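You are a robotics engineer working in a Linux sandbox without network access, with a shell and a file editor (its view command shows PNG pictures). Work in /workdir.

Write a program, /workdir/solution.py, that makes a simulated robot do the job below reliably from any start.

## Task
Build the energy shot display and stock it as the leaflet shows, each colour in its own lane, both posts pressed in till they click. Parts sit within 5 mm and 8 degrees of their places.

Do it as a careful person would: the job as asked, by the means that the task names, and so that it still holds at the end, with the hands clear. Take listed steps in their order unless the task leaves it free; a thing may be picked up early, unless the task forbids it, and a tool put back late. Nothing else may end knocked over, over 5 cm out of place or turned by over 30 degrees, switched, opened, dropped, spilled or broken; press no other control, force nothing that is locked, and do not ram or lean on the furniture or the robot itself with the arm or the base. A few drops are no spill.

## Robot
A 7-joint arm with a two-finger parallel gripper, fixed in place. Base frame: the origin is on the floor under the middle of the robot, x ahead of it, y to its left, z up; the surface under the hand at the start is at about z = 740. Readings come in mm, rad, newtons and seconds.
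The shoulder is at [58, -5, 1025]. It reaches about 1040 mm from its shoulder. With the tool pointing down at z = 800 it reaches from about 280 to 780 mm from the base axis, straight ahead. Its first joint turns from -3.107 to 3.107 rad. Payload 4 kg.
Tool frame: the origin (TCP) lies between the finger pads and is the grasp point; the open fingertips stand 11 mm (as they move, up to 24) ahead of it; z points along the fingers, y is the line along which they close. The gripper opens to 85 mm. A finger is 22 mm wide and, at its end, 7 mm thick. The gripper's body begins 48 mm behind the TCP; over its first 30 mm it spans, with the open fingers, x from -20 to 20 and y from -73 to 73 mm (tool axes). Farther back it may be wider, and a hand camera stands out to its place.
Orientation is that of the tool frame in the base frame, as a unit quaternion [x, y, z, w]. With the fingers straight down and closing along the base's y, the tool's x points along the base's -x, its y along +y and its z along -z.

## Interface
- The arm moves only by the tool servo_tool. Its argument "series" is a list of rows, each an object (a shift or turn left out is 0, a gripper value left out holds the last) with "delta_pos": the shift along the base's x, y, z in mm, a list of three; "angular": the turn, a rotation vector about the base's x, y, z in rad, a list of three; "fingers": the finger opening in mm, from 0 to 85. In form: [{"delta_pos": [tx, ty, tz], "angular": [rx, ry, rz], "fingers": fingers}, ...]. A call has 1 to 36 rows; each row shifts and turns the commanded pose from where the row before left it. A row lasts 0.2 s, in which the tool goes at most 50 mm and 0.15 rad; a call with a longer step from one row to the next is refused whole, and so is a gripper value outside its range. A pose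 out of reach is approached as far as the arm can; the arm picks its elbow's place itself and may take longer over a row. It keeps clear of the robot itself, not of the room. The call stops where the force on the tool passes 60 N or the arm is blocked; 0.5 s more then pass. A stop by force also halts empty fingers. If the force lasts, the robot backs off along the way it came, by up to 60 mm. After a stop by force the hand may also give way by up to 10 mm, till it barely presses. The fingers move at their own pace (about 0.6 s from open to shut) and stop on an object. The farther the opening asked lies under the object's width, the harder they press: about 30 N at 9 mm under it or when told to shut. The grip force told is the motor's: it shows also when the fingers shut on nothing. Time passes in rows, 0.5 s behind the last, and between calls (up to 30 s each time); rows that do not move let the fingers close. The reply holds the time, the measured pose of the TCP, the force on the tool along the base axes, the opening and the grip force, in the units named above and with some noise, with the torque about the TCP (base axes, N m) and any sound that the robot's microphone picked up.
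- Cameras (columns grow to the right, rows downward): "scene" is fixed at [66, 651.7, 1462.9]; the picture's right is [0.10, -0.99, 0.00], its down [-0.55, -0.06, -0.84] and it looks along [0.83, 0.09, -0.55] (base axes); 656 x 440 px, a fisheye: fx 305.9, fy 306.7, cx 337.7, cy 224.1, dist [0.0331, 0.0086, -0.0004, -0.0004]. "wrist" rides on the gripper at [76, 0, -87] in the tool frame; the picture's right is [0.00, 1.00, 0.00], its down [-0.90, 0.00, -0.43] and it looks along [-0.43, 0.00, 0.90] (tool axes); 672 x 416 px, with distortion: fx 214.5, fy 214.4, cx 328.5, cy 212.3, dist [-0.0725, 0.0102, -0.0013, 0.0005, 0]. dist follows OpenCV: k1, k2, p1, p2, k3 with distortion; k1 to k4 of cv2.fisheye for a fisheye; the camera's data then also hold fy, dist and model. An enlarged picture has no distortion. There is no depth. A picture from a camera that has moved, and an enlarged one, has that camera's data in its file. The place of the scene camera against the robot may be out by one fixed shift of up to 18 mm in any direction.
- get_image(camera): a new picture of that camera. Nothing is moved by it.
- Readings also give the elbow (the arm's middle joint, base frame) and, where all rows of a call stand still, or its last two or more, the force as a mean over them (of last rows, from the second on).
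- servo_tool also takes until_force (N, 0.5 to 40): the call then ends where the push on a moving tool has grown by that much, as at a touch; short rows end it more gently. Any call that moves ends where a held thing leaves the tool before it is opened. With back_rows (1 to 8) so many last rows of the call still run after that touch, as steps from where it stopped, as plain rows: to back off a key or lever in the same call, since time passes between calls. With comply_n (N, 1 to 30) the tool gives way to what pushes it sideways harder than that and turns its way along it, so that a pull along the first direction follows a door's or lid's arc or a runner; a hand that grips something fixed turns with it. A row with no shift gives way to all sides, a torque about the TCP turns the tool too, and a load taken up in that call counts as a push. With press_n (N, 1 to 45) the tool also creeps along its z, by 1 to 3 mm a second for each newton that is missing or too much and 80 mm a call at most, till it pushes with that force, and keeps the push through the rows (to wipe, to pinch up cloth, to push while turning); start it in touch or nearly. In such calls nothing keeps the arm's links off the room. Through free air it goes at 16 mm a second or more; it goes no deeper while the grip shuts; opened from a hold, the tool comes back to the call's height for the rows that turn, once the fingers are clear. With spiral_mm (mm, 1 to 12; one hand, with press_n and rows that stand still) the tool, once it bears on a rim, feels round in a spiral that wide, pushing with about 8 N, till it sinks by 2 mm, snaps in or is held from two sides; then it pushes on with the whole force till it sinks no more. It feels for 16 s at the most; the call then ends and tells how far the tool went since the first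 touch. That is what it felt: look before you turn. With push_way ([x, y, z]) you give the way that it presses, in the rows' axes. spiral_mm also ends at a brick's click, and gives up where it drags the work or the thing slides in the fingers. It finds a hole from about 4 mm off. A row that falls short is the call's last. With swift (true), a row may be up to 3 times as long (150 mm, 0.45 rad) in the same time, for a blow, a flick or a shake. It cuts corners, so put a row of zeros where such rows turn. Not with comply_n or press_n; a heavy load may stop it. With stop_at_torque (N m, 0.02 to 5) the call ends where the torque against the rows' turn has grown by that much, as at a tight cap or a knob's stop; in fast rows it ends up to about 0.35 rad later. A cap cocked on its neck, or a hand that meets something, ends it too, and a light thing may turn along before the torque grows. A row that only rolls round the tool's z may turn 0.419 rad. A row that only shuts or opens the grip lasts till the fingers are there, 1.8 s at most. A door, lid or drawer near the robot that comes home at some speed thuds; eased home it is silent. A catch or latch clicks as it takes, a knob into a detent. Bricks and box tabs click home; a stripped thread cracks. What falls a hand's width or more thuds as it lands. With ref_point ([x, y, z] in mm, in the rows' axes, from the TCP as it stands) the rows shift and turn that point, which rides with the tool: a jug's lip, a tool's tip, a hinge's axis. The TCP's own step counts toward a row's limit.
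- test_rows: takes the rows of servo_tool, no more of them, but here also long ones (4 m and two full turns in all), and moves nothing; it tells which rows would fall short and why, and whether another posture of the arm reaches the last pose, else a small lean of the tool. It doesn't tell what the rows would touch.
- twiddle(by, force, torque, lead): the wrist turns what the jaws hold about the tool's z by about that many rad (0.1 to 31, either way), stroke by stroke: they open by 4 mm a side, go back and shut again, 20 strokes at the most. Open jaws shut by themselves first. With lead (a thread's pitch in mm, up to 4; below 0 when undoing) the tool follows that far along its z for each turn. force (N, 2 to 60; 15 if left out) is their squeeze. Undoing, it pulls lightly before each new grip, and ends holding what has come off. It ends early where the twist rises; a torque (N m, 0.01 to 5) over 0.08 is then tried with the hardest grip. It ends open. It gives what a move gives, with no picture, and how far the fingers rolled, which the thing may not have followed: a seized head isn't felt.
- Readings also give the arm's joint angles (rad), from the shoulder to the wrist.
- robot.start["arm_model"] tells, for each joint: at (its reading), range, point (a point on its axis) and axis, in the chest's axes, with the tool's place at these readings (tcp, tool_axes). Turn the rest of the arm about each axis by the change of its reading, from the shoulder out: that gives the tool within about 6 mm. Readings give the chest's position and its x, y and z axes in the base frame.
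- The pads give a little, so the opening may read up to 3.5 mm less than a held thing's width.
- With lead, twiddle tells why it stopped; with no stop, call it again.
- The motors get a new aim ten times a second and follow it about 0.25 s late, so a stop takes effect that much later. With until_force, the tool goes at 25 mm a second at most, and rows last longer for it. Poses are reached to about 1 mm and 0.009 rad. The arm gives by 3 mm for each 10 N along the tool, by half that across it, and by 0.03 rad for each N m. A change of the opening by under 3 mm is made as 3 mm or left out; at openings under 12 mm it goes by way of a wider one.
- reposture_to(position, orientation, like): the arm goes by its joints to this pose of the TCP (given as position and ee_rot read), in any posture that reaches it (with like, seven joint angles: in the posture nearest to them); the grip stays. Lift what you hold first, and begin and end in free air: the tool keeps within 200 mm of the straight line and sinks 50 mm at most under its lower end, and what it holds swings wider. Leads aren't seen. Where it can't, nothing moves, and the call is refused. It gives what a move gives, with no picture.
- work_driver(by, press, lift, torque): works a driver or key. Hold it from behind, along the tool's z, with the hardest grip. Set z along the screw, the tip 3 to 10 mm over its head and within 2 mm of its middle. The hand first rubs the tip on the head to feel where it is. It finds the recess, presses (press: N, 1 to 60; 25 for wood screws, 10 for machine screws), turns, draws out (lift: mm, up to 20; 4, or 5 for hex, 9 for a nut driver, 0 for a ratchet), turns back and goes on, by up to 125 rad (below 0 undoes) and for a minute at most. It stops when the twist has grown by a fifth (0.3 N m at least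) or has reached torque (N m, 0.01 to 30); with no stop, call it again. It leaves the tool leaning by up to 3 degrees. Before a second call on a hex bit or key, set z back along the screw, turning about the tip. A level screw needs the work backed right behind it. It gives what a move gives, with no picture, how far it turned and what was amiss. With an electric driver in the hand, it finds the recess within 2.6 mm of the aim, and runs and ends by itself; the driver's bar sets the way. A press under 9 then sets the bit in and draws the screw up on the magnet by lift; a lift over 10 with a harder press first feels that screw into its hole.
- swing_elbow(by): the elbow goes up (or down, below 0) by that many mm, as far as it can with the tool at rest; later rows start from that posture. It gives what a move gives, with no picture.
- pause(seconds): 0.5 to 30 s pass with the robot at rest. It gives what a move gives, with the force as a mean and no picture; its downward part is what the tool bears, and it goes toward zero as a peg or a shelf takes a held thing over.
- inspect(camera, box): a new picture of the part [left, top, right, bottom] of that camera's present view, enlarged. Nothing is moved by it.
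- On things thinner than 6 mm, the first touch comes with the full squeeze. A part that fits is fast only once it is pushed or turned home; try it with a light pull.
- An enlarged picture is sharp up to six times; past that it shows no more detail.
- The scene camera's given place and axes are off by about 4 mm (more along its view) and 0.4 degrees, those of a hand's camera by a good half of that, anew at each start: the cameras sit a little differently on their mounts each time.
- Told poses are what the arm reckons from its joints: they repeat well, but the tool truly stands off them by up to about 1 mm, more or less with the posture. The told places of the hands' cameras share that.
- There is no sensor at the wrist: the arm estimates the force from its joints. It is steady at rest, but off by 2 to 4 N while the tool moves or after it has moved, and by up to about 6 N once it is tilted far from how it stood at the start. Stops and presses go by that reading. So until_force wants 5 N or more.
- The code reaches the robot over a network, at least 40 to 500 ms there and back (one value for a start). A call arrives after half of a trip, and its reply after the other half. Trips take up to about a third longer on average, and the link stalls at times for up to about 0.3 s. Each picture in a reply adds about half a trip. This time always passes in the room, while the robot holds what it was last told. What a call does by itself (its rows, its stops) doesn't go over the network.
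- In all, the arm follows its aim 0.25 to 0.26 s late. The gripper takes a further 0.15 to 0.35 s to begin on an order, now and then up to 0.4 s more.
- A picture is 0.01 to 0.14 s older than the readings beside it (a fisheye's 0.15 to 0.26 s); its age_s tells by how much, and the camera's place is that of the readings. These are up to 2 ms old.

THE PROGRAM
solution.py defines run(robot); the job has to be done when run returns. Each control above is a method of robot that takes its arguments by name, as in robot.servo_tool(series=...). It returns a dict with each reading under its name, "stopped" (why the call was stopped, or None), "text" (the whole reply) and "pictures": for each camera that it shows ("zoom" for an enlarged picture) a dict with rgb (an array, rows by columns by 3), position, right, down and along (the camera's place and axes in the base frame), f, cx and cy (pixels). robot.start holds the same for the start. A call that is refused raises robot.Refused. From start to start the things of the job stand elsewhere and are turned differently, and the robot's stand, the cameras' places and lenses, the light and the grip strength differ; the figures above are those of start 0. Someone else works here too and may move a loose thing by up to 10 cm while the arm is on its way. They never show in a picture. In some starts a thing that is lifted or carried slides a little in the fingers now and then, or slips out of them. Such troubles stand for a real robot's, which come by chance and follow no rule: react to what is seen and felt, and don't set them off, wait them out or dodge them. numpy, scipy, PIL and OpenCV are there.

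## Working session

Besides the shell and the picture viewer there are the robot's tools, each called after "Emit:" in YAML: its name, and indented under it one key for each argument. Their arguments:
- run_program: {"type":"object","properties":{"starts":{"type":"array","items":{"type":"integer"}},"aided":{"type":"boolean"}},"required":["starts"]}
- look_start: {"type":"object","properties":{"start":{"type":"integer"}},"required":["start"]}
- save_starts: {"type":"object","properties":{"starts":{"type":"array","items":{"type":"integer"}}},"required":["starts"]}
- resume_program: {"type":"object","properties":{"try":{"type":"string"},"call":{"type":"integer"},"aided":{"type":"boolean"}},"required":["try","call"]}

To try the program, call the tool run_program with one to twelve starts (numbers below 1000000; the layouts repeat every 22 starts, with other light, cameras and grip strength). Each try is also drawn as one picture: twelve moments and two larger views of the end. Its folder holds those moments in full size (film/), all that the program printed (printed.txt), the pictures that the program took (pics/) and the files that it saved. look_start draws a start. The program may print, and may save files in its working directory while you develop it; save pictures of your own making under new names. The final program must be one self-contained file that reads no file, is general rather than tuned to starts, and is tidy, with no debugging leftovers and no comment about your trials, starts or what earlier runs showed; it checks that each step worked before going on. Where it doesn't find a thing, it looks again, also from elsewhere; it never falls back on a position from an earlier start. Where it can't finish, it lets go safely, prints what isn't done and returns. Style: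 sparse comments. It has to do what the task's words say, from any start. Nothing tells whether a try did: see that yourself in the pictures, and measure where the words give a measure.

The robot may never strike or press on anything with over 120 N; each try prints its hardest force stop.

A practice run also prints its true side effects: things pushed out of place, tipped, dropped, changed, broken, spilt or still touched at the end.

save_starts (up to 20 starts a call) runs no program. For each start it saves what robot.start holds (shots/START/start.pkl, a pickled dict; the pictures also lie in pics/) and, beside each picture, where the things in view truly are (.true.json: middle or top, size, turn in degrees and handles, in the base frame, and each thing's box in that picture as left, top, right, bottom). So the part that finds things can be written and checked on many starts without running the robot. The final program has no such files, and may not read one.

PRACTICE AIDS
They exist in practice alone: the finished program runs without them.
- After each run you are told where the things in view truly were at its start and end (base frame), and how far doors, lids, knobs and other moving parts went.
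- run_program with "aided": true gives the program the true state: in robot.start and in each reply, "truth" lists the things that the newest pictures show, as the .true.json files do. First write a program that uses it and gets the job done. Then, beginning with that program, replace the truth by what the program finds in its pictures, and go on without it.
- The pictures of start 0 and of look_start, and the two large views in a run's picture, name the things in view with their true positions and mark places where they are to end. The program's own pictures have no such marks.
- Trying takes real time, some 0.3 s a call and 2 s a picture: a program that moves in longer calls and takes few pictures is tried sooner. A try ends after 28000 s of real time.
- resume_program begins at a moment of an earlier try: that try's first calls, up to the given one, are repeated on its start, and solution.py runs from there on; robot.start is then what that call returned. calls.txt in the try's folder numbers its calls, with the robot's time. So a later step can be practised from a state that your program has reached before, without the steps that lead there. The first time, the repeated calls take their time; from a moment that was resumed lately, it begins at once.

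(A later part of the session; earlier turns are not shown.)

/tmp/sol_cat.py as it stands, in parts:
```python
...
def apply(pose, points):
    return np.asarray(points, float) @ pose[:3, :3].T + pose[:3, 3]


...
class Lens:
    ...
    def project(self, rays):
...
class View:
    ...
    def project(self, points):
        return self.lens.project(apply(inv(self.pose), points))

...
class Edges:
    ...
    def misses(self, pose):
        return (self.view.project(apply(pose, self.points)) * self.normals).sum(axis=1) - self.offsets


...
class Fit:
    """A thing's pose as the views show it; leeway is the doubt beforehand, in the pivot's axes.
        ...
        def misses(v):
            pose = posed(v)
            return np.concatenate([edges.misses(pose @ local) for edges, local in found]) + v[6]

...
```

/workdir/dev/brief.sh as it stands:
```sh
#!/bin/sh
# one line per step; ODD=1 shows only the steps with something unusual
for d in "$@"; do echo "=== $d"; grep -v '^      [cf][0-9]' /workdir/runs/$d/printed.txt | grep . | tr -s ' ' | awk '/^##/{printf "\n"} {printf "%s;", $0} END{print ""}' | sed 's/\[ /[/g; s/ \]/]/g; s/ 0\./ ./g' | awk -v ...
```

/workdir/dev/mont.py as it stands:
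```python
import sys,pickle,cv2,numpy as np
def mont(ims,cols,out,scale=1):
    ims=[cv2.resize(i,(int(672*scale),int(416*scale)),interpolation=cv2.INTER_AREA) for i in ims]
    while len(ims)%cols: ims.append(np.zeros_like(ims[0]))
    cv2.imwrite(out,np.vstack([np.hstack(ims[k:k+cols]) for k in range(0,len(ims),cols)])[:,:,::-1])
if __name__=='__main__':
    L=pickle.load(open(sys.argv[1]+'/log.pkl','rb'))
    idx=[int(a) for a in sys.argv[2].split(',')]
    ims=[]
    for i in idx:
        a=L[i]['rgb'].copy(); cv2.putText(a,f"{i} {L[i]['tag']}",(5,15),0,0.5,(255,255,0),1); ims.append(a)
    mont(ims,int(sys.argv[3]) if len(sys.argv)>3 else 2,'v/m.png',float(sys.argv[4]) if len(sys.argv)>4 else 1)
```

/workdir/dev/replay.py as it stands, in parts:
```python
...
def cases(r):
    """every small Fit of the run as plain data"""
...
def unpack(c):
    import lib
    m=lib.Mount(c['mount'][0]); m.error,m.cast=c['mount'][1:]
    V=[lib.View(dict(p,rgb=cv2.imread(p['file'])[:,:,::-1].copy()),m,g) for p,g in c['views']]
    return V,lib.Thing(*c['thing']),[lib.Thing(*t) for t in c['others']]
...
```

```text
                                                                                                                                                                                                                                                                                                                                                                                                                                                                                                                                                                                                                                                                                                                                                                                                                                                                                                                                                                                                                                                                                                                                                                                                                                                                                                                              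                                                                                                                                                                                                                                                                                                                                                                                                                                                                                                                                                                                                                                                                                                                                                                                                                                                                                                                                                                                                                                                                                                                                                                                                                                                                    .

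start 81: the program ran to its end; ended at 844 s after 404 calls; force stops 0; side effects: none; picture: runs/029_start81/film.png
truly, at the start (base frame, mm): display foot middle [504.0, 26.0, 750.0], turned -2.0 degrees; lane divider middle [466.0, 386.0, 769.0], turned 1.0 degrees; lane divider middle [468.0, 336.0, 769.0], turned 1.0 degrees; lane divider middle [469.0, 286.0, 769.0], turned 1.0 degrees; lane divider middle [470.0, 236.0, 769.0], turned 1.0 degrees; yellow panel middle [583.0, 313.0, 782.0], turned -89.0 degrees; header sign middle [319.0, -24.0, 761.0], turned -88.0 degrees; orange price tag middle [323.0, 308.0, 766.0], turned -89.0 degrees; orange shot bottle middle [353.0, -454.0, 783.0], turned 111.0 degrees; orange shot bottle middle [435.0, -146.0, 783.0], turned 158.0 degrees; orange shot bottle middle [581.0, -217.0, 783.0], turned -84.0 degrees; green price tag middle [360.0, 220.0, 766.0], turned -89.0 degrees; green shot bottle middle [302.0, -369.0, 783.0], turned -65.0 degrees; green shot bottle middle [408.0, -335.0, 783.0], turned -120.0 degrees; green shot bottle middle [743.0, -370.0, 783.0], turned -92.0 degrees; purple price tag middle [356.0, 396.0, 766.0], turned -89.0 degrees
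truly, at the end (base frame, mm): display foot middle [504.0, 26.0, 750.0], turned -2.0 degrees; lane divider middle [624.0, 18.0, 770.0], turned 88.0 degrees; lane divider middle [544.0, 21.0, 770.0], turned 88.0 degrees; lane divider middle [464.0, 23.0, 770.0], turned 88.0 degrees; lane divider middle [384.0, 25.0, 770.0], turned 88.0 degrees; yellow panel middle [507.0, 103.0, 783.0], turned 178.0 degrees; header sign middle [507.0, 113.0, 903.0], turned -2.0 degrees; orange price tag middle [421.0, -62.0, 767.0], turned 178.0 degrees; orange shot bottle middle [426.0, 70.0, 789.0], turned -161.0 degrees; orange shot bottle middle [424.0, 24.0, 789.0], turned 171.0 degrees; orange shot bottle middle [423.0, -22.0, 789.0], turned -102.0 degrees; green price tag middle [501.0, -64.0, 767.0], turned 178.0 degrees; green shot bottle middle [504.0, 21.0, 789.0], turned -7.0 degrees; green shot bottle middle [506.0, 68.0, 789.0], turned -137.0 degrees; green shot bottle middle [503.0, -24.0, 789.0], turned -4.0 degrees; purple price tag middle [581.0, -67.0, 767.0], turned 178.0 degrees
                                                                                                                                                                                                                                                                                                                                                                                                                                                                                                                                                                                                                                                                                                                                                                                                                                                                                                                                                                                                                                                                                                                                                                                                                                                                                                                                                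                                                                                                                                                                                                                                                                                                                                                                                                                                                                                                                                                                                                                                                                                                                                                                                                                                                                                                                                                                                                                                                                                                                                                                                                                                                  .

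start 82: the program ran to its end; ended at 1896 s after 861 calls; force stops 0; side effects: none; picture: runs/029_start82/film.png
truly, at the start (base frame, mm): display foot middle [440.0, 533.0, 746.0], turned 40.0 degrees; lane divider middle [46.0, 777.0, 765.0], turned 48.0 degrees; lane divider middle [83.0, 744.0, 765.0], turned 48.0 degrees; lane divider middle [121.0, 711.0, 765.0], turned 48.0 degrees; lane divider middle [158.0, 677.0, 765.0], turned 48.0 degrees; yellow panel middle [179.0, 813.0, 778.0], turned -42.0 degrees; header sign middle [203.0, 372.0, 757.0], turned -58.0 degrees; orange price tag middle [6.0, 619.0, 762.0], turned -42.0 degrees; orange shot bottle middle [462.0, 139.0, 779.0], turned 172.0 degrees; orange shot bottle middle [369.0, 275.0, 779.0], turned 57.0 degrees; orange shot bottle middle [602.0, 43.0, 779.0], turned 3.0 degrees; green price tag middle [95.0, 587.0, 762.0], turned -42.0 degrees; green shot bottle middle [751.0, 445.0, 779.0], turned 8.0 degrees; green shot bottle middle [442.0, 266.0, 779.0], turned -62.0 degrees; green shot bottle middle [543.0, 416.0, 779.0], turned 162.0 degrees; purple price tag middle [-37.0, 704.0, 762.0], turned -42.0 degrees
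truly, at the end (base frame, mm): display foot middle [418.0, 500.0, 746.0], turned 40.0 degrees; lane divider middle [514.0, 573.0, 766.0], turned 130.0 degrees; lane divider middle [452.0, 522.0, 766.0], turned 130.0 degrees; lane divider middle [389.0, 471.0, 766.0], turned 130.0 degrees; lane divider middle [328.0, 420.0, 766.0], turned 130.0 degrees; yellow panel middle [369.0, 558.0, 779.0], turned -140.0 degrees; header sign middle [362.0, 567.0, 898.0], turned -140.0 degrees; orange price tag middle [414.0, 379.0, 763.0], turned -140.0 degrees; orange shot bottle middle [330.0, 480.0, 785.0], turned -121.0 degrees; orange shot bottle middle [359.0, 445.0, 785.0], turned 66.0 degrees; orange shot bottle middle [389.0, 410.0, 785.0], turned 42.0 degrees; green price tag middle [476.0, 431.0, 763.0], turned -140.0 degrees; green shot bottle middle [450.0, 460.0, 785.0], turned 93.0 degrees; green shot bottle middle [421.0, 496.0, 785.0], turned -53.0 degrees; green shot bottle middle [391.0, 532.0, 785.0], turned 96.0 degrees; purple price tag middle [537.0, 481.0, 763.0], turned -140.0 degrees
                                                                                                                                                                                                                                                                                                                                                                                                                                                                                                                                                                                                                                                                                                                                                                                                                                                                                                                                                                                                                                                                                                                                                                                                                                                                                                                                 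                                                                                                                                                                                                                                                                                                                                                                                                                                                                                                                                                                                                                                                                                                                                                                                                                                                                                                                                                                                                                                                                                                                                                                                                                                                                 .

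start 83: the program ran to its end; ended at 1066 s after 452 calls; force stops 0; side effects: none; picture: runs/029_start83/film.png
truly, at the start (base frame, mm): display foot middle [412.0, 510.0, 763.0], turned 34.0 degrees; lane divider middle [53.0, 727.0, 782.0], turned 44.0 degrees; lane divider middle [88.0, 691.0, 782.0], turned 44.0 degrees; lane divider middle [123.0, 655.0, 782.0], turned 44.0 degrees; lane divider middle [157.0, 619.0, 782.0], turned 44.0 degrees; yellow panel middle [188.0, 753.0, 795.0], turned -46.0 degrees; header sign middle [225.0, 348.0, 774.0], turned -21.0 degrees; orange price tag middle [1.0, 573.0, 779.0], turned -46.0 degrees; orange shot bottle middle [486.0, 134.0, 796.0], turned -100.0 degrees; orange shot bottle middle [555.0, 63.0, 796.0], turned -134.0 degrees; orange shot bottle middle [471.0, 275.0, 796.0], turned -116.0 degrees; green price tag middle [87.0, 534.0, 779.0], turned -46.0 degrees; green shot bottle middle [669.0, 484.0, 796.0], turned 98.0 degrees; green shot bottle middle [543.0, 308.0, 796.0], turned -86.0 degrees; green shot bottle middle [684.0, 375.0, 796.0], turned 4.0 degrees; purple price tag middle [-35.0, 661.0, 779.0], turned -46.0 degrees
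truly, at the end (base frame, mm): display foot middle [412.0, 510.0, 763.0], turned 34.0 degrees; lane divider middle [514.0, 575.0, 783.0], turned 124.0 degrees; lane divider middle [447.0, 530.0, 783.0], turned 124.0 degrees; lane divider middle [381.0, 484.0, 783.0], turned 124.0 degrees; lane divider middle [315.0, 440.0, 783.0], turned 124.0 degrees; yellow panel middle [368.0, 574.0, 796.0], turned -146.0 degrees; header sign middle [363.0, 583.0, 915.0], turned -146.0 degrees; orange price tag middle [397.0, 391.0, 780.0], turned -146.0 degrees; orange shot bottle middle [349.0, 462.0, 802.0], turned -141.0 degrees; orange shot bottle middle [374.0, 424.0, 802.0], turned -89.0 degrees; orange shot bottle middle [322.0, 500.0, 802.0], turned -67.0 degrees; green price tag middle [463.0, 436.0, 780.0], turned -146.0 degrees; green shot bottle middle [440.0, 469.0, 802.0], turned 148.0 degrees; green shot bottle middle [414.0, 507.0, 802.0], turned -82.0 degrees; green shot bottle middle [388.0, 545.0, 802.0], turned 69.0 degrees; purple price tag middle [529.0, 481.0, 780.0], turned -146.0 degrees
                                                                                                                                                                                                                                                                                                                                                                                                                                                                                                                                                                                                                                                                                                                                                                                                                                                                                                                                                                                                                                                                                                                                                                                                                                                                                                                              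                                                                                                                                                                                                                                                                                                                                                                                                                                                                                                                                                                                                                                                                                                                                                                                                                                                                                                                                                                                                                                                                                                                                                                                                                                                                    .
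```

```bash
cd /workdir/dev; ODD=1 W=900 ./brief.sh $(cd ../runs; ls -d 029*) | grep -v '^## c[0-9]* red header.*built' ; grep -c "leant on" ../runs/029*/printed.txt | tr '\n' ' '
```

```text
=== 029_start74
=== 029_start75
=== 029_start76
## c236 orange bottle; bo 1.00;orange bottle: it slipped out of the fingers; looking again; REVIEW c245 orange bottle; fo .90; bo .14 d2.6; FALLEN0 orange bottle .83/0.90 .82/0.90 .77/0.90; at [619. 373. 750.] [-0. 1. -0.]; PLAN 8 1; bo .91; SETDOWN c270 [0. . 1. 732.5]; bo .85 d3.4; fo .89; bo .90; down [0. -0.5 -22.1];
=== 029_start77
## c217 purple bottle; bo .70; fo .85; bo .48; down [-0.9 -0.9 -21.6];
## c265 purple bottle; bo .55; fo .65; bo .42; down [0.5 .4 -21.9];
## c313 purple tag; ra .91; ta .86; fo .72; ta .47 d1.8; down [-0.5 -0.2 3.3]; REVIEW c332 black foot; fo .88; at [497. -30. 743.] [0. . 1.]; touch -3.3; fo .84; ta .71 d2.5; down [-0.2 .2 -22.2];
## c375 grey post; st .57; po .68; st .44; fo .64; po .58; down [-0.3 -0.4 -20.6]; press True; REVIEW c395 black foot; fo .94; at [497. -30. 743.] [0. . 1.];
=== 029_start78
 ra .90; REVIEW c44 wood rack; ra .73 d5.3; at [147. 614. 756.] [0. . 1.];
## c53 yellow panel; ra .70; pa .09; touch .2; fo .95; pa .81; down [-0.6 -0.3 -21.8];
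=== 029_start79
## c217 purple bottle; bo .70; fo .93; bo .40; down [0.4 .7 -21.9];
=== 029_start80
=== 029_start81
=== 029_start82
 fo .92; REVIEW c44 black foot; fo .91 d2.7; at [418. 499. 746.] [0. . 1.]; ra .95; REVIEW c60 wood rack; ra .81 d4.4; at [96. 702. 742.] [0. . 1.];
## c132 white divider; ra .98; di 1.00;white divider: it slipped out of the fingers; looking again; REVIEW c139 white divider; ra .77; di .31; FALLEN0 white divider .75/0.97 .72/0.97 .71/0.97; at [77. 742. 754.] [0. 1. .]; PLAN 20 3; di .95;white divider: the fingers don't get round it; looking again; REVIEW c165 white divider; ra .82; di .94; at [77. 742. 754.] [0. -1. .]; PLAN ; DRAG c175; REVIEW c180 white divider; ra .83; di .31; FALLEN1 white divider .75/0.98 .73/0.98 .70/0.98; at [162. 699. 754.] [0. 1. .]; PLAN 9 3; di 1.00;white divider: it slipped out of the fingers; looking again; REVIEW c209 white divider;white divider: the hand met something; looking again; REVIEW c210 white divider; ra .83; di .41 d4.1; FALLEN2 white divider .71/0.97 .71/0.97 .67/1.00; at [159. 698. 754.] [-0. 1. .]; PLAN 9 3; di 1.00; SETDOWN c237 [-1. . . 796.9]; di .74 d1.2; touch 1.9; fo .92; di .91; dow
## c337 purple bottle; bo .82;purple bottle: the arm doesn't get there; looking again; SETDOWN c351 [0. . 1. 731.9];purple bottle: it slipped out of the fingers; looking again; REVIEW c356 purple bottle; fo .80; bo .79; st .84; bo .22 d4.9; FALLEN3 purple bottle .85/0.90 .84/0.90 .81/0.94; at [487. 277. 749.] [0. 1. -0.]; PLAN 4 6 0; bo .90; SETDOWN c381 [0. -1. . 748.9]; PLAN 6 0; bo .95 d1.4; SETDOWN c397 [0. . 1. 731.9]; bo .77 d3.7; fo .75; bo .84; down [0.6 -0. -22.];
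## c422 orange bottle; bo .88; fo .92; bo .81; down [0.1 .2 -18.6]; touch -3.3; fo .93; bo .75; down [0.1 .8 -21.7];
## c451 green bottle; bo .86; fo .80; bo .42; down [-0. .2 -18.5]; touch -3.4; fo .82; bo .73; down [-0.2 .2 -22.];
## c617 grey post; st .82; po .77; st .75; fo .78; po .53; down [1.9 -0.4 1.3]; REVIEW c638 black foot; fo .90; at [418. 499. 746.] [0. . 1.]; touch -1.4; fo .76; po .61 d2.6; down [0.6 . .1]; REVIEW c662 black foot; fo .91; at [418. 499. 746.] [0. . 1.]; touch -1.9; fo .63; po .27 d3.0;grey post: it has shifted in the fingers; looking again; SETDOWN c680 [0. . 1. 731.9]; REVIEW c686 grey post; st .87 d1.3; po .85; at [458. 240. 808.] [0. . 1.]; po .67; REVIEW c706 black foot; fo .94; at [418. 499. 746.] [0. . 1.]; fo .72; po .38 d2.5; down [1. -0. -10.6]; REVIEW c726 black foot; fo .96; at [418. 499. 746.] [0. . 1.];grey post: there is nothing to be felt beside its seat; looking again; SETDOWN c742 [0. . 1. 731.9]; REVIEW c750 grey post; st .87; po .88 d4.7; at [463. 240. 808.] [0. . 1.]; po .78; fo .68; po .50; down [1.5 -0.8 -11.2]; REVIEW c779 black foot; fo .94; at [418. 499. 746.] 
=== 029_start83
## c296 orange tag; ra .92; ta .95; fo .77; ta .43; down [-0.5 -0.3 -16.2]; touch .1; fo .75; ta .96; down [-0.6 -0. -22.1];
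## c357 grey post; st .69; po .64; st .70; fo .86; po .67; down [0.2 .4 -18.8]; REVIEW c377 black foot; fo .93; at [412. 510. 764.] [0. . 1.]; touch -1.8; fo .84; po .59; down [-0.4 -0. -20.4]; press True;
## c400 grey post; st .76; po .72; st .86; fo .59; po .25; down [0.9 .3 -21.]; press True; REVIEW c420 black foot; fo .96; at [412. 510. 764.] [0. . 1.];
../runs/029_start74/printed.txt:0 ../runs/029_start75/printed.txt:0 ../runs/029_start76/printed.txt:0 ../runs/029_start77/printed.txt:0 ../runs/029_start78/printed.txt:0 ../runs/029_start79/printed.txt:0 ../runs/029_start80/printed.txt:0 ../runs/029_start81/printed.txt:0 ../runs/029_start82/printed.txt:0 ../runs/029_start83/printed.txt:0 
```

```bash
cd /workdir/dev; ODD=1 W=3000 ./brief.sh 029_start82 | grep -E '^## c(617|8..)' | cut -c880-; cat raw.sh; ./raw.sh 029_start82 340 356 | cut -c1-200
```

```text
 at [418. 499. 746.] [0. . 1.];grey post: there is nothing to be felt beside its seat; looking again; SETDOWN c794 [0. . 1. 731.9]; REVIEW c801 grey post; st .86; po .86 d3.8; at [462. 241. 808.] [0. . 1.]; po .68; fo .61; po .42 d1.3; down [0.9 .8 -24.9]; press True; REVIEW c830 black foot; fo .92; at [418. 499. 746.] [0. . 1.];

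#!/bin/sh
# raw.sh RUNDIR first last : log lines of these calls
awk -v a=$2 -v b=$3 '{if(match($0,/ c[0-9]+ /)) c=substr($0,RSTART+2,RLENGTH-3)+0} c>=a&&c<=b' /workdir/runs/$1/printed.txt | sed 's/{"joints[^}]*}//; s/"joints allow[^]]*]//; s/the commanded.*//' | tr -s ' ' | cut -c1-${W:-190}
 c340 788s servo 3 [360.1, 174.1, 858.4] F [0.9, 0.1, 0.6] g 50.3 0.1 
 c341 791s servo 15 {'until_force': 10} [365.9, 177.0, 796.9] F [0.1, 1.0, 0.8] g 50.3 0.0 
 c342 793s servo 3 [365.9, 177.0, 796.9] F [0.1, 0.9, 1.0] g 32.8 30.7 
 c343 794s servo 5 [365.8, 176.5, 827.0] F [0.2, 0.0, -1.2] g 28.1 15.0 
 c344 795s servo 1 [365.8, 176.6, 826.9] F [0.3, -0.1, -1.2] g 28.1 14.1 
 c345 800s servo 19 [482.9, 546.5, 911.9] F [2.0, 1.1, -1.0] g 26.0 7.2 
 f175 c346 purple bottle n 74 sup 0.10 [ 0.14 -0.28 0.03] [-0.07 -0.04 0. ] sd [0.73 0.72 0.98]
 f176 c346 purple bottle n 63 sup 0.07 [-0.69 0.03 -0.71] [-0.39 -1.46 0. ] sd [1.73 0.3 2.81]
 f177 c346 purple bottle n 42 sup 0.43 [-2.21 0.04 -2.53] [-0.66 -5.28 0. ] sd [1.76 0.29 2.74]
 f178 c346 purple bottle n 91 sup 0.07 [-0.18 -0.01 -0.1 ] [ 0.15 -0.35 0. ] sd [1.7 0.3 2.83]
 f179 c346 purple bottle n 36 sup 0.70 [-1.24 -0.04 -1.94] [ 0.59 -3.02 0. ] sd [1.77 0.29 2.74]
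 f180 c346 purple bottle n 106 sup 0.06 [0.59 0.01 0.26] [-0.12 1.1 0. ] sd [1.67 0.29 2.81]
 f181 c346 purple bottle n 92 sup 0.13 [-0.61 -0.04 1.06] [ 0.47 -4.17 0. ] sd [1.68 0.29 1.47]
 f182 c346 purple bottle n 117 sup 0.19 [2.04 0.03 6.98] [-0.23 -4.24 0. ] sd [1.6 0.28 1.62]
 f183 c346 purple bottle n 126 sup 0.08 [ 0.19 -0.02 1.89] [ 0.19 -1.57 0. ] sd [1.67 0.29 1.41]
 f184 c346 purple bottle n 135 sup 0.43 [ 0.6 -0.02 4.78] [ 0.53 -7.66 0. ] sd [1.49 0.28 1.54]
 f185 c346 purple bottle n 148 sup 0.13 [ 1.76 -0.02 1.55] [0.21 3.43 0. ] sd [1.63 0.29 1.3 ]
 f186 c346 black foot n 443 sup 0.91 [0.11 0.59 0. ] [0. 0. 0.06] sd [0.26 0.26 0. ]
 c347 801s servo 3 [485.0, 548.9, 910.0] F [1.1, -0.2, -0.6] g 26.0 7.1 
 c348 805s servo 15 {'until_force': 12} [486.1, 551.1, 855.6] F [2.4, 1.9, 8.2] g 26.0 7.1 
 c349 806s servo 3 {'until_force': 15} [485.8, 550.8, 854.7] F [3.2, 2.1, 12.8] g 26.0 7.7 
 c350 807s servo 3 {'until_force': 15} [485.8, 551.0, 853.9] F [3.7, 2.7, 17.7] g 26.9 9.3 
purple bottle: the arm doesn't get there; looking again
 SETDOWN c351 [ 0. 0. 1. 731.9]
 c351 809s servo 4 [481.0, 544.6, 862.3] F [1.0, 1.1, -1.4] g 26.0 6.9 
 c352 811s servo 5 {'until_force': 15} [485.8, 551.2, 882.8] F [1.6, 1.2, -0.9] g 26.0 6.8 
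 c353 814s servo 16 [460.5, 260.5, 828.0] F [1.0, 1.5, -1.7] g 25.7 6.3 
 f187 c354 purple bottle n 42 sup 0.19 [0.81 0.31 0.97] [-3.55 5.05 0. ] sd [1.6 0.29 2.77]
 f188 c354 purple bottle n 37 sup 0.31 [-0.75 -0.08 -1.16] [ 1.05 -1.91 0. ] sd [1.77 0.29 2.57]
 f189 c354 purple bottle n 29 sup 0.42 [ 3.4 -0. 1.11] [-0.2 6.09 0. ] sd [1.57 0.28 2.97]
 f190 c354 purple bottle n 83 sup 0.23 [ 0.18 -0.1 2.08] [1.1 1.27 0. ] sd [1.56 0.29 1.53]
 f191 c354 purple bottle n 26 sup 0.46 [1.65 0.01 0.38] [-0.15 2.77 0. ] sd [1.57 0.29 2.99]
 f192 c354 purple bottle n 66 sup 0.12 [0.4 0.34 2.1 ] [-3.45 4.79 0. ] sd [1.54 0.27 1.34]
 f193 c354 purple bottle n 155 sup 0.26 [ 2.14 -0.09 -0.34] [-0.86 -5.19 0. ] sd [0.87 0.27 1.14]
 f194 c354 purple bottle n 46 sup 0.34 [4.06 0. 2. ] [-0.25 6.62 0. ] sd [1.45 0.27 1.28]
 f195 c354 purple bottle n 168 sup 0.33 [0.78 0.06 0.71] [-1.06 -0.3 0. ] sd [0.59 0.19 0.77]
 f196 c354 purple bottle n 32 sup 0.42 [2.37 0.01 0.39] [-0.26 4.37 0. ] sd [1.53 0.28 2.55]
 c355 820s servo 24 {'until_force': 6} [458.3, 260.8, 788.1] F [0.7, 0.8, 1.7] g 23.6 0.1 stopped in row 21: the held thing left the tool 
purple bottle: it slipped out of the fingers; looking again
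 REVIEW c356 purple bottle
 c356 822s servo 9 [458.3, 260.8, 942.9] F [1.9, 0.4, 0.1] g 23.6 0.0 
```

```bash
cd /workdir/dev; ./raw.sh 029_start82 617 680 | cut -c1-170
```

```text
## c617 grey post

 c617 1393s servo 5 [271.9, 491.8, 917.4] F [0.4, 1.7, 0.4] g 30.4 0.0 
 c618 1394s servo 3 {'until_force': 15} [271.3, 493.0, 924.6] F [1.5, 0.4, 0.5] g 30.4 0.0 
 c619 1398s servo 15 [627.0, 319.2, 929.5] F [0.1, 1.1, 0.6] g 36.4 0.0 
 f331 c620 wood stand n 351 sup 0.82 [-0.13 0.16 0. ] [0. 0. 0.23] sd [0.28 0.25 0. ]
 st 0.82
 f332 c620 grey post n 260 sup 0.77 [-0.05 -0.07 0. ] [ 0. 0. -0.] sd [0.22 0.19 0. ]
 po 0.77
 c621 1399s servo 3 [629.3, 321.4, 917.8] F [1.9, 0.5, 1.2] g 36.4 0.0 
 c622 1404s servo 18 {'until_force': 10} [648.7, 334.8, 842.4] F [0.2, 0.5, 1.1] g 36.4 0.0 
 c623 1405s servo 3 [648.8, 334.7, 842.6] F [0.5, 0.4, 1.4] g 16.0 36.4 
 c624 1408s servo 14 [646.8, 332.5, 873.3] F [2.4, 1.6, 0.1] g 16.0 36.2 
 f333 c625 wood stand n 48 sup 0.75 [-0.67 0.08 0. ] [ 0. 0. -0.22] sd [0.88 0.63 0. ]
 st 0.75
 c626 1410s servo 3 [646.7, 332.4, 888.8] F [1.7, 2.4, -0.1] g 16.0 37.1 
 c627 1415s servo 22 [453.5, 641.8, 952.6] F [1.8, 1.1, 1.5] g 15.6 36.5 
 f334 c628 grey post n 120 sup 0.29 [ 0.07 0.49 -0.07] [0.37 0.16 0. ] sd [0.5 0.48 0.87]
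 f335 c628 grey post n 117 sup 0.30 [ 0.14 -0.02 0.28] [0.51 0.47 0. ] sd [1.72 0.29 1.6 ]
 f336 c628 grey post n 125 sup 0.17 [-0.22 0.2 1.13] [ 0.95 -1.18 0. ] sd [1.7 0.24 1.57]
 f337 c628 grey post n 133 sup 0.32 [ 0.82 -0.11 -0.1 ] [2.19 2.8 0. ] sd [1.88 0.3 2.9 ]
 f338 c628 grey post n 122 sup 0.16 [-0.01 0.06 0.18] [ 0.59 -1.51 0. ] sd [1.68 0.26 1.72]
 f339 c628 grey post n 136 sup 0.50 [ 0.12 -0.1 -0.29] [1.72 0.12 0. ] sd [1.87 0.29 2.88]
 f340 c628 grey post n 156 sup 0.37 [ 0.91 -0.12 2.44] [ 0.64 -1.26 0. ] sd [1.66 0.24 1.59]
 f341 c628 grey post n 106 sup 0.38 [ 0.17 -0.34 -0.07] [-0.92 1.2 0. ] sd [1.65 0.19 1.59]
 f342 c628 grey post n 186 sup 0.32 [ 3.25 -0.21 6.06] [2.16 0.72 0. ] sd [1.64 0.24 1.6 ]
 f343 c628 grey post n 212 sup 0.09 [ 1.17 -0.04 3.13] [ 0.4 -4.24 0. ] sd [1.64 0.3 1.85]
 f344 c628 grey post n 163 sup 0.48 [ 0.05 -0.22 -1.01] [ 1.67 -0.21 0. ] sd [1.69 0.24 1.44]
 f345 c628 black foot n 108 sup 0.63 [-1.17 0.05 0. ] [0. 0. 0.51] sd [0.98 1.49 0. ]
 c629 1416s servo 1 [453.3, 641.9, 952.3] F [2.1, 1.1, 1.3] g 15.6 36.6 
 c630 1420s servo 15 {'until_force': 12} [453.3, 642.2, 889.6] F [0.6, 1.3, -0.1] g 15.6 36.7 
 f346 c631 black foot n 136 sup 0.78 [-0.04 0.99 0. ] [0. 0. 0.01] sd [0.5 0.21 0. ]
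 fo 0.78
 f347 c631 grey post n 146 sup 0.53 [-0.31 0.26 0. ] [0. 0.38 0. ] sd [0.83 0.15 0. ]
 po 0.53
 c632 1424s servo 30 {'until_force': 8} [453.9, 642.1, 866.6] F [1.3, 1.2, 1.1] g 15.6 36.4 stopped in row 17: FORCE 
 c633 1426s servo 18 {'until_force': 8} [454.1, 642.3, 866.6] F [1.7, 2.0, 2.4] g 15.6 36.7 stopped in row 5: FORCE 
 down [ 1.9 -0.4 1.3]
 c634 1428s servo 5 [452.5, 641.9, 896.4] F [0.9, 1.5, 0.5] g 15.6 36.6 
 c635 1429s servo 5 [452.8, 641.8, 951.0] F [1.1, 1.5, 0.8] g 15.6 36.7 
 c636 1431s servo 5 [452.6, 641.9, 951.9] F [0.4, 1.3, 0.9] g 15.6 36.5 
 f348 c637 grey post n 142 sup 0.15 [-0.07 0.22 -0.02] [0.11 0.06 0. ] sd [0.69 0.71 0.99]
 f349 c637 grey post n 156 sup 0.34 [ 0.33 -0.12 -0.56] [2.56 1.47 0. ] sd [1.86 0.29 2.89]
 f350 c637 grey post n 152 sup 0.38 [ 0.78 -0.16 -0.73] [3.65 2.84 0. ] sd [1.85 0.29 2.85]
 f351 c637 grey post n 161 sup 0.44 [ 0.39 -0.06 -0.05] [1.23 1.24 0. ] sd [1.86 0.29 2.89]
 f352 c637 grey post n 113 sup 0.36 [0.29 0.06 0.5 ] [-1.38 1.35 0. ] sd [1.89 0.3 2.89]
 f353 c637 grey post n 159 sup 0.45 [-0.92 -0.05 -1.05] [ 1.2 -3.47 0. ] sd [1.86 0.3 2.88]
 f354 c637 grey post n 210 sup 0.25 [ 2. -0.3 4.72] [ 2.57 -1.21 0. ] sd [1.68 0.26 1.58]
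 f355 c637 grey post n 183 sup 0.26 [1.7 0.02 4.1 ] [ 1.09 -0.91 0. ] sd [1.66 0.25 1.56]
 f356 c637 grey post n 195 sup 0.41 [ 1.16 -0.06 2.63] [ 1.34 -0.35 0. ] sd [1.7 0.29 1.51]
 f357 c637 grey post n 158 sup 0.37 [0.46 0.08 1.33] [-1.21 -0.32 0. ] sd [1.65 0.24 1.54]
 f358 c637 grey post n 192 sup 0.37 [ 0.42 -0.07 2.64] [ 1.11 -3.13 0. ] sd [1.71 0.28 1.46]
 f359 c637 black foot n 151 sup 0.75 [-0.12 0.9 0. ] [0. 0. 0.02] sd [0.87 0.71 0. ]
 REVIEW c638 black foot
 c638 1432s servo 1 [452.6, 641.9, 952.1] F [0.4, 1.3, 0.9] g 15.6 36.8 
 c639 1437s servo 21 [426.2, 482.0, 963.1] F [0.8, 0.1, 0.8] g 15.6 36.5 
 c641 1438s servo 1 [426.2, 482.0, 963.1] F [0.8, 0.1, 0.8] g 15.6 36.6 
 c642 1443s servo 21 [428.7, 515.5, 963.3] F [1.6, 0.7, 1.5] g 15.6 37.0 
 c644 1444s servo 1 [428.6, 515.5, 963.3] F [1.6, 0.6, 1.5] g 15.6 36.5 
 c645 1449s servo 21 [398.3, 503.4, 963.6] F [1.1, 0.9, 1.5] g 15.6 36.7 
 f360 c646 black foot n 650 sup 0.90 [ 0.92 -0.4 0. ] [0. 0. 0.13] sd [0.2 0.19 0. ]
 fo 0.90
 at [418. 499. 746.] [0. 0. 1.]
 c647 1450s servo 1 [398.4, 503.4, 963.6] F [1.2, 0.9, 1.4] g 15.6 36.6 
 c648 1455s servo 21 [453.1, 642.1, 951.5] F [0.8, 1.4, 0.3] g 15.6 36.2 
 c649 1455s servo 1 [453.7, 641.8, 952.6] F [0.5, 1.2, 1.1] g 15.6 36.1 
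 c650 1459s servo 15 {'until_force': 12} [454.5, 641.8, 889.7] F [1.5, 1.0, 0.4] g 15.6 36.5 

 c651 1460s servo 2 [448.1, 644.8, 889.5] F [0.9, 0.9, 1.2] g 15.6 36.3 
 c652 1464s servo 23 {'until_force': 7} [449.3, 645.0, 866.7] F [1.4, 0.8, 2.1] g 15.6 36.6 stopped in row 16: FORCE 
 c653 1465s servo 2 [447.9, 642.9, 874.1] F [1.4, 1.5, 0.4] g 15.6 36.6 
 c654 1466s servo 4 [452.4, 639.9, 880.1] F [0.6, 1.1, 0.7] g 15.6 36.4 
 touch -1.4
 f361 c655 black foot n 132 sup 0.76 [-0.16 0.61 0. ] [ 0. 0. -0.04] sd [0.46 0.2 0. ]
 fo 0.76
 f362 c655 grey post n 173 sup 0.61 [2.55 0.2 0. ] [0. 0.22 0. ] sd [0.23 0.12 0. ]
 po 0.61 d2.6
 c656 1470s servo 25 {'until_force': 8} [450.8, 638.9, 866.6] F [1.3, 0.9, 1.5] g 15.6 36.3 stopped in row 13: FORCE 
 c657 1471s servo 17 {'until_force': 8} [451.1, 637.9, 866.8] F [0.7, 0.7, 1.9] g 15.6 36.4 stopped in row 5: FORCE 
 down [0.6 0. 0.1]
 c658 1473s servo 5 [451.1, 637.4, 897.0] F [1.8, 0.4, 0.4] g 15.6 36.7 
 c659 1475s servo 5 [450.7, 637.6, 952.9] F [1.0, 0.9, 1.2] g 15.6 36.0 
 c660 1476s servo 5 [451.0, 637.5, 953.5] F [1.1, -0.5, 1.1] g 15.6 36.9 
 f363 c661 grey post n 157 sup 0.19 [ 0.03 -0.45 0.07] [-0.12 0.07 0. ] sd [0.65 0.66 0.99]
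 f364 c661 grey post n 182 sup 0.33 [ 1.25 -0.2 1.72] [ 3.76 -2.1 0. ] sd [1.65 0.27 1.57]
 f365 c661 grey post n 140 sup 0.40 [0.59 0.06 3.05] [-1.53 -4.25 0. ] sd [1.64 0.2 1.59]
 f366 c661 grey post n 192 sup 0.42 [ 1.48 -0.02 2.66] [1.5 1.57 0. ] sd [1.66 0.28 1.52]
 f367 c661 grey post n 139 sup 0.40 [1.06 0.07 2.52] [-1.53 1.25 0. ] sd [1.64 0.2 1.59]
 f368 c661 grey post n 175 sup 0.42 [-0.6 -0.06 -0.85] [ 1.36 -2.29 0. ] sd [1.86 0.29 2.89]
 f369 c661 grey post n 219 sup 0.26 [ 0.36 -0.16 -0.42] [ 3.27 -0.32 0. ] sd [1.65 0.25 1.5 ]
 f370 c661 grey post n 189 sup 0.34 [ 2.6 -0.14 5.29] [-0.84 -0.14 0. ] sd [1.59 0.22 1.73]
 f371 c661 grey post n 239 sup 0.34 [ 1.92 -0.09 4.37] [1.55 0.37 0. ] sd [1.61 0.2 1.5 ]
 f372 c661 grey post n 156 sup 0.42 [0.95 0.01 1.99] [-1.52 0.05 0. ] sd [1.6 0.25 1.72]
 f373 c661 grey post n 201 sup 0.38 [-0.67 -0.05 -0.94] [ 1.42 -2.62 0. ] sd [1.88 0.29 2.9 ]
 f374 c661 black foot n 159 sup 0.71 [-0.29 0.5 0. ] [ 0. 0. -0.09] sd [0.91 0.7 0. ]
 REVIEW c662 black foot
 c662 1478s servo 1 [451.0, 637.5, 953.8] F [1.5, 0.1, 1.2] g 15.6 36.7 
 c663 1482s servo 21 [427.4, 481.8, 964.6] F [0.2, -0.7, 1.6] g 15.6 36.2 
 c665 1484s servo 1 [427.4, 481.8, 964.8] F [0.2, -0.7, 1.5] g 15.6 36.5 
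 c666 1488s servo 21 [429.2, 515.6, 964.8] F [0.9, 0.5, 1.8] g 15.6 36.7 
 c668 1489s servo 1 [429.1, 515.5, 964.6] F [0.9, 0.4, 1.8] g 15.6 36.3 
 c669 1494s servo 21 [398.1, 503.3, 965.0] F [0.9, -0.2, 1.1] g 15.6 36.2 
 f375 c670 black foot n 650 sup 0.91 [ 0.63 -0.1 0. ] [0. 0. 0.03] sd [0.2 0.19 0. ]
 fo 0.91
 at [418. 499. 746.] [0. 0. 1.]
 c671 1495s servo 1 [398.1, 503.3, 965.1] F [0.9, -0.2, 1.1] g 15.6 37.1 
 c672 1500s servo 21 [451.7, 638.3, 953.6] F [0.7, 0.6, 0.3] g 15.6 36.6 
 c673 1501s servo 1 [451.9, 638.3, 953.4] F [0.9, 0.8, 0.6] g 15.6 36.3 
 c674 1504s servo 15 {'until_force': 12} [451.8, 638.6, 891.5] F [1.2, 0.7, 0.5] g 15.6 37.0 

 c675 1505s servo 2 [447.0, 641.6, 891.5] F [2.0, 0.1, 1.0] g 15.6 36.8 
 c676 1509s servo 23 {'until_force': 7} [446.8, 641.5, 868.6] F [0.1, 0.9, 2.1] g 15.6 36.9 stopped in row 16: FORCE 
 c677 1510s servo 2 [445.0, 641.3, 876.4] F [-0.2, 0.6, 0.2] g 15.6 36.5 
 c678 1512s servo 4 [450.1, 637.3, 882.5] F [1.4, 1.6, 0.1] g 15.6 36.5 
 touch -1.9
 f376 c679 black foot n 131 sup 0.63 [0.18 0.31 0. ] [ 0. 0. -0.14] sd [0.34 0.2 0. ]
 fo 0.63
 f377 c679 grey post n 166 sup 0.27 [-3.04 -0.06 0. ] [ 0. -0.65 0. ] sd [0.18 0.14 0. ]
 po 0.27 d3.0
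grey post: it has shifted in the fingers; looking again
 SETDOWN c680 [ 0. 0. 1. 731.9]
 c680 1514s servo 5 [450.4, 637.0, 956.9] F [0.9, 1.6, 0.3] g 15.6 36.3 
```

```bash
cd /workdir/dev; cat replay.py; time timeout 550 python3 replay.py 029:82 c628,c631,c655,c679 2 1 | tail -3
```

```text
"""python3 replay.py RUN [fits to draw, e.g. 12,13 or 12+13] [cols] [scale]; caches fits in /tmp"""
import sys,os,glob,pickle,io,contextlib,cv2,numpy as np,types
from mont import mont
def rundir(r): return glob.glob('/workdir/runs/'+r.replace(':','_start'))[0]
def load(r):
    d=rundir(r); L=pickle.load(open(d+'/log.pkl','rb'))
    files=sorted(glob.glob(d+'/pics/*.png'),key=lambda f:(int(os.path.basename(f).split('_')[0]),f)); i=0
    for n,kw,q in L:
        for k in sorted(q['pictures']):
            while k not in os.path.basename(files[i]): i+=1
            q['pictures'][k]['file']=files[i]; i+=1
    return L
def withrgb(q): return dict(q,pictures={k:dict(p,rgb=cv2.imread(p['file'])[:,:,::-1].copy()) for k,p in q['pictures'].items()})
LIMIT=700
class Done(BaseException): pass
class Robot:
    class Refused(Exception): pass
    def __init__(s,L): s.L=L; s.i=0; s.start=withrgb(L[0][2])
    def __getattr__(s,name):
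        def call(**kw):
            s.i+=1
            if s.i>=min(len(s.L),LIMIT) or s.L[s.i][0]!=name: raise Done('diverged at %d %s'%(s.i,name))
            return withrgb(s.L[s.i][2])
        return call
def cases(r):
    """every small Fit of the run as plain data"""
    f=rundir(r)+'/cases.pkl'
    if os.path.exists(f): return pickle.load(open(f,'rb'))
    G={'__name__':'sol'}; exec(compile(open(rundir(r)+'/solution.py').read(),'sol','exec'),G); out=[]
    vi=G['View'].__init__
    def vinit(self,picture,*a,**k): vi(self,picture,*a,**k); self.pic={k:v for k,v in picture.items() if k!='rgb'}
    G['View'].__init__=vinit
    def fit(self,views,thing,others,*a,**k):
        c=dict(views=[(v.pic,v.gap) for v in views],mount=(views[0].mount.told,views[0].mount.error,views[0].mount.cast),thing=(thing.kind,thing.colour,thing.pose),others=[(t.kind,t.colour,t.pose) for t in others if t is not thing],a=a,k=k,held=type(thing.holder).__name__=='Arm',call=R.i,load=[i for i,t in enumerate([t for t in others if t is not thing]) if type(t.holder).__name__=='Arm'])
        G['_fit_init'](self,views,thing,others,*a,**k); G.get('_LAST',[])[:]=[self]; c['pose']=self.pose; c['support']=self.support
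        if len(views)<=3: out.append(c)
    G['Fit'].__init__=fit; R=Robot(load(r))
    with contextlib.redirect_stdout(io.StringIO()):
        try: G['_run'](R)
        except (Done,Exception) as e: sys.stderr.write(repr(e)+'\n')
    pickle.dump(out,open(f,'wb')); return out
def unpack(c):
    import lib
    m=lib.Mount(c['mount'][0]); m.error,m.cast=c['mount'][1:]
    V=[lib.View(dict(p,rgb=cv2.imread(p['file'])[:,:,::-1].copy()),m,g) for p,g in c['views']]
    return V,lib.Thing(*c['thing']),[lib.Thing(*t) for t in c['others']]
if __name__=='__main__':
    import lib
    a=sys.argv; ims=[]
    for grp in a[2].split(','):
        im=None
        if grp[0]=="c":
            L=load(a[1]); j=int(grp[1:])
            while not L[j][2]["pictures"]: j+=1
            grp="c%d"%j
            q=load(a[1])[int(grp[1:])][2]; im=np.uint8(255*(list(withrgb(q)['pictures'].values())[0]['rgb']/255)**0.75)
        else:
          for i in grp.split('+'):
            c=cases(a[1])[int(i)]; f=lib.Fit(*unpack(c),*c['a'],**c['k']); im=lib.overlay(f,0,im)
            print(i,c['thing'][:2],f.count,round(f.support,2),f.change[:3],np.degrees(f.change[3:]))
        cv2.putText(im,grp,(5,15),0,0.5,(255,255,0),1); ims.append(im)
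    mont(ims,int(a[3]) if len(a)>3 else 2,'/workdir/v/m.png',float(a[4]) if len(a)>4 else 1)
real	0m1.443s
user	0m0.748s
sys	0m0.189s
```

View /workdir/v/m.png

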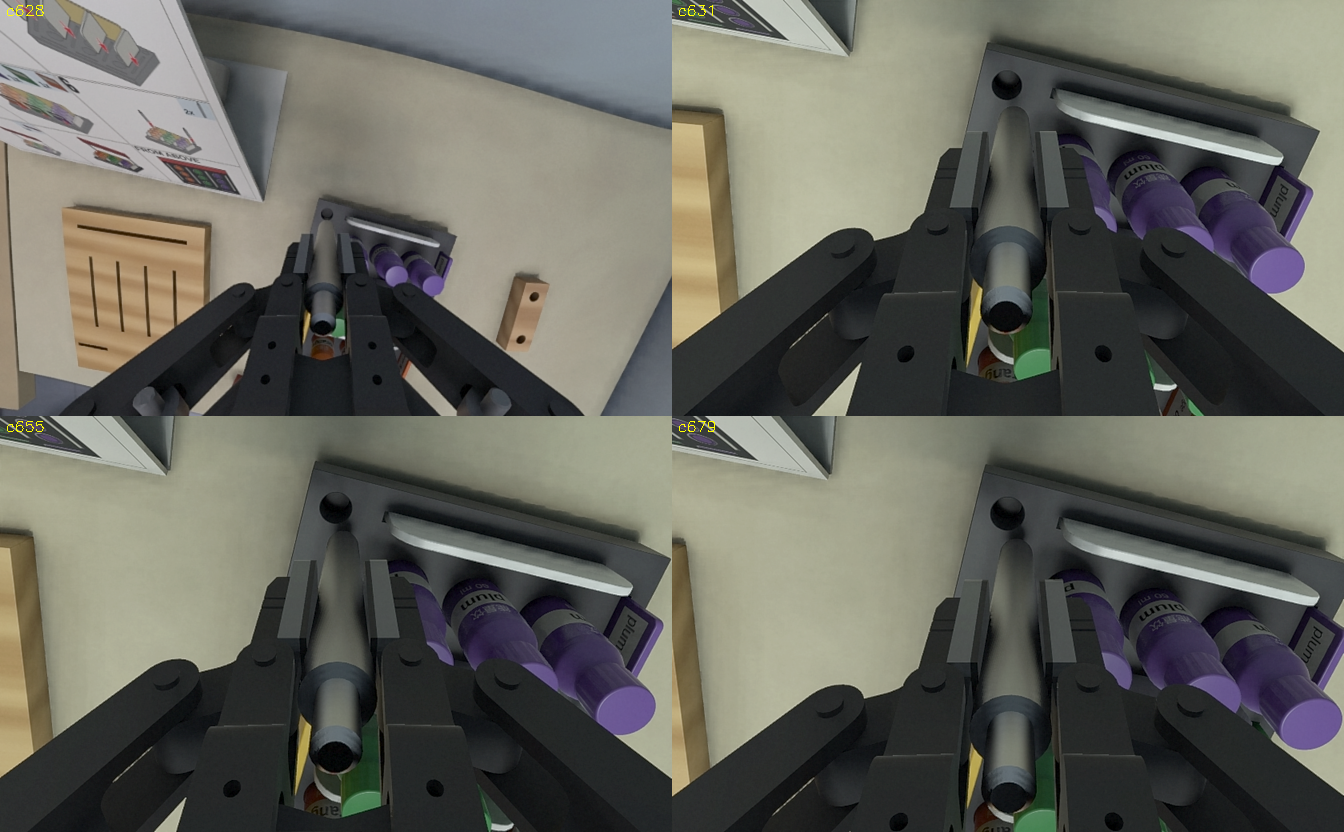

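```bash
cd /workdir/dev; cat > t_x.py <<'E'
import replay; from lib import *
C=replay.cases('029:82'); ims=[]
for i in (334,339,347,362):
    c=C[i]; V,th,O=replay.unpack(c); f=Fit(V,th,O,*c['a'],**c['k']); v=V[0]
    S=4 if i<340 else 2; h=240//S; w=130//S; u,r=np.int32(v.project(apply(f.pose,(0,0,110))))
    im=cv2.copyMakeBorder(np.uint8(255*(v.rgb/255)**0.7),200,200,200,200,0)
    im=cv2.resize(im[200+r-h:200+r+h,200+u-w:200+u+w],(260,480),interpolation=cv2.INTER_CUBIC); sx=260/(2*w)
    e=f.found[0][0]
    for p,mi,t,sc in zip(v.project(apply(f.pose,e.points)),e.misses(f.pose),e.trust,e.scale):
        cv2.circle(im,tuple(np.int32((p-(u-w,r-h)+0.5)*(sx,S)).tolist()),1,(0,0,255) if t<0.25 else (0,255,0) if abs(mi)<max(0.8,0.3*sc) else (255,0,0),-1)
    ims.append(im); L=inv(v.tool)@f.pose; print(i,f.support,L[:3,3],L[:3,2])
mont(ims,4,'/workdir/v/m.png',1)
E
time timeout 550 python3 t_x.py
```

```text
real	9m10.013s
user	8m44.994s
sys	0m4.055s
```

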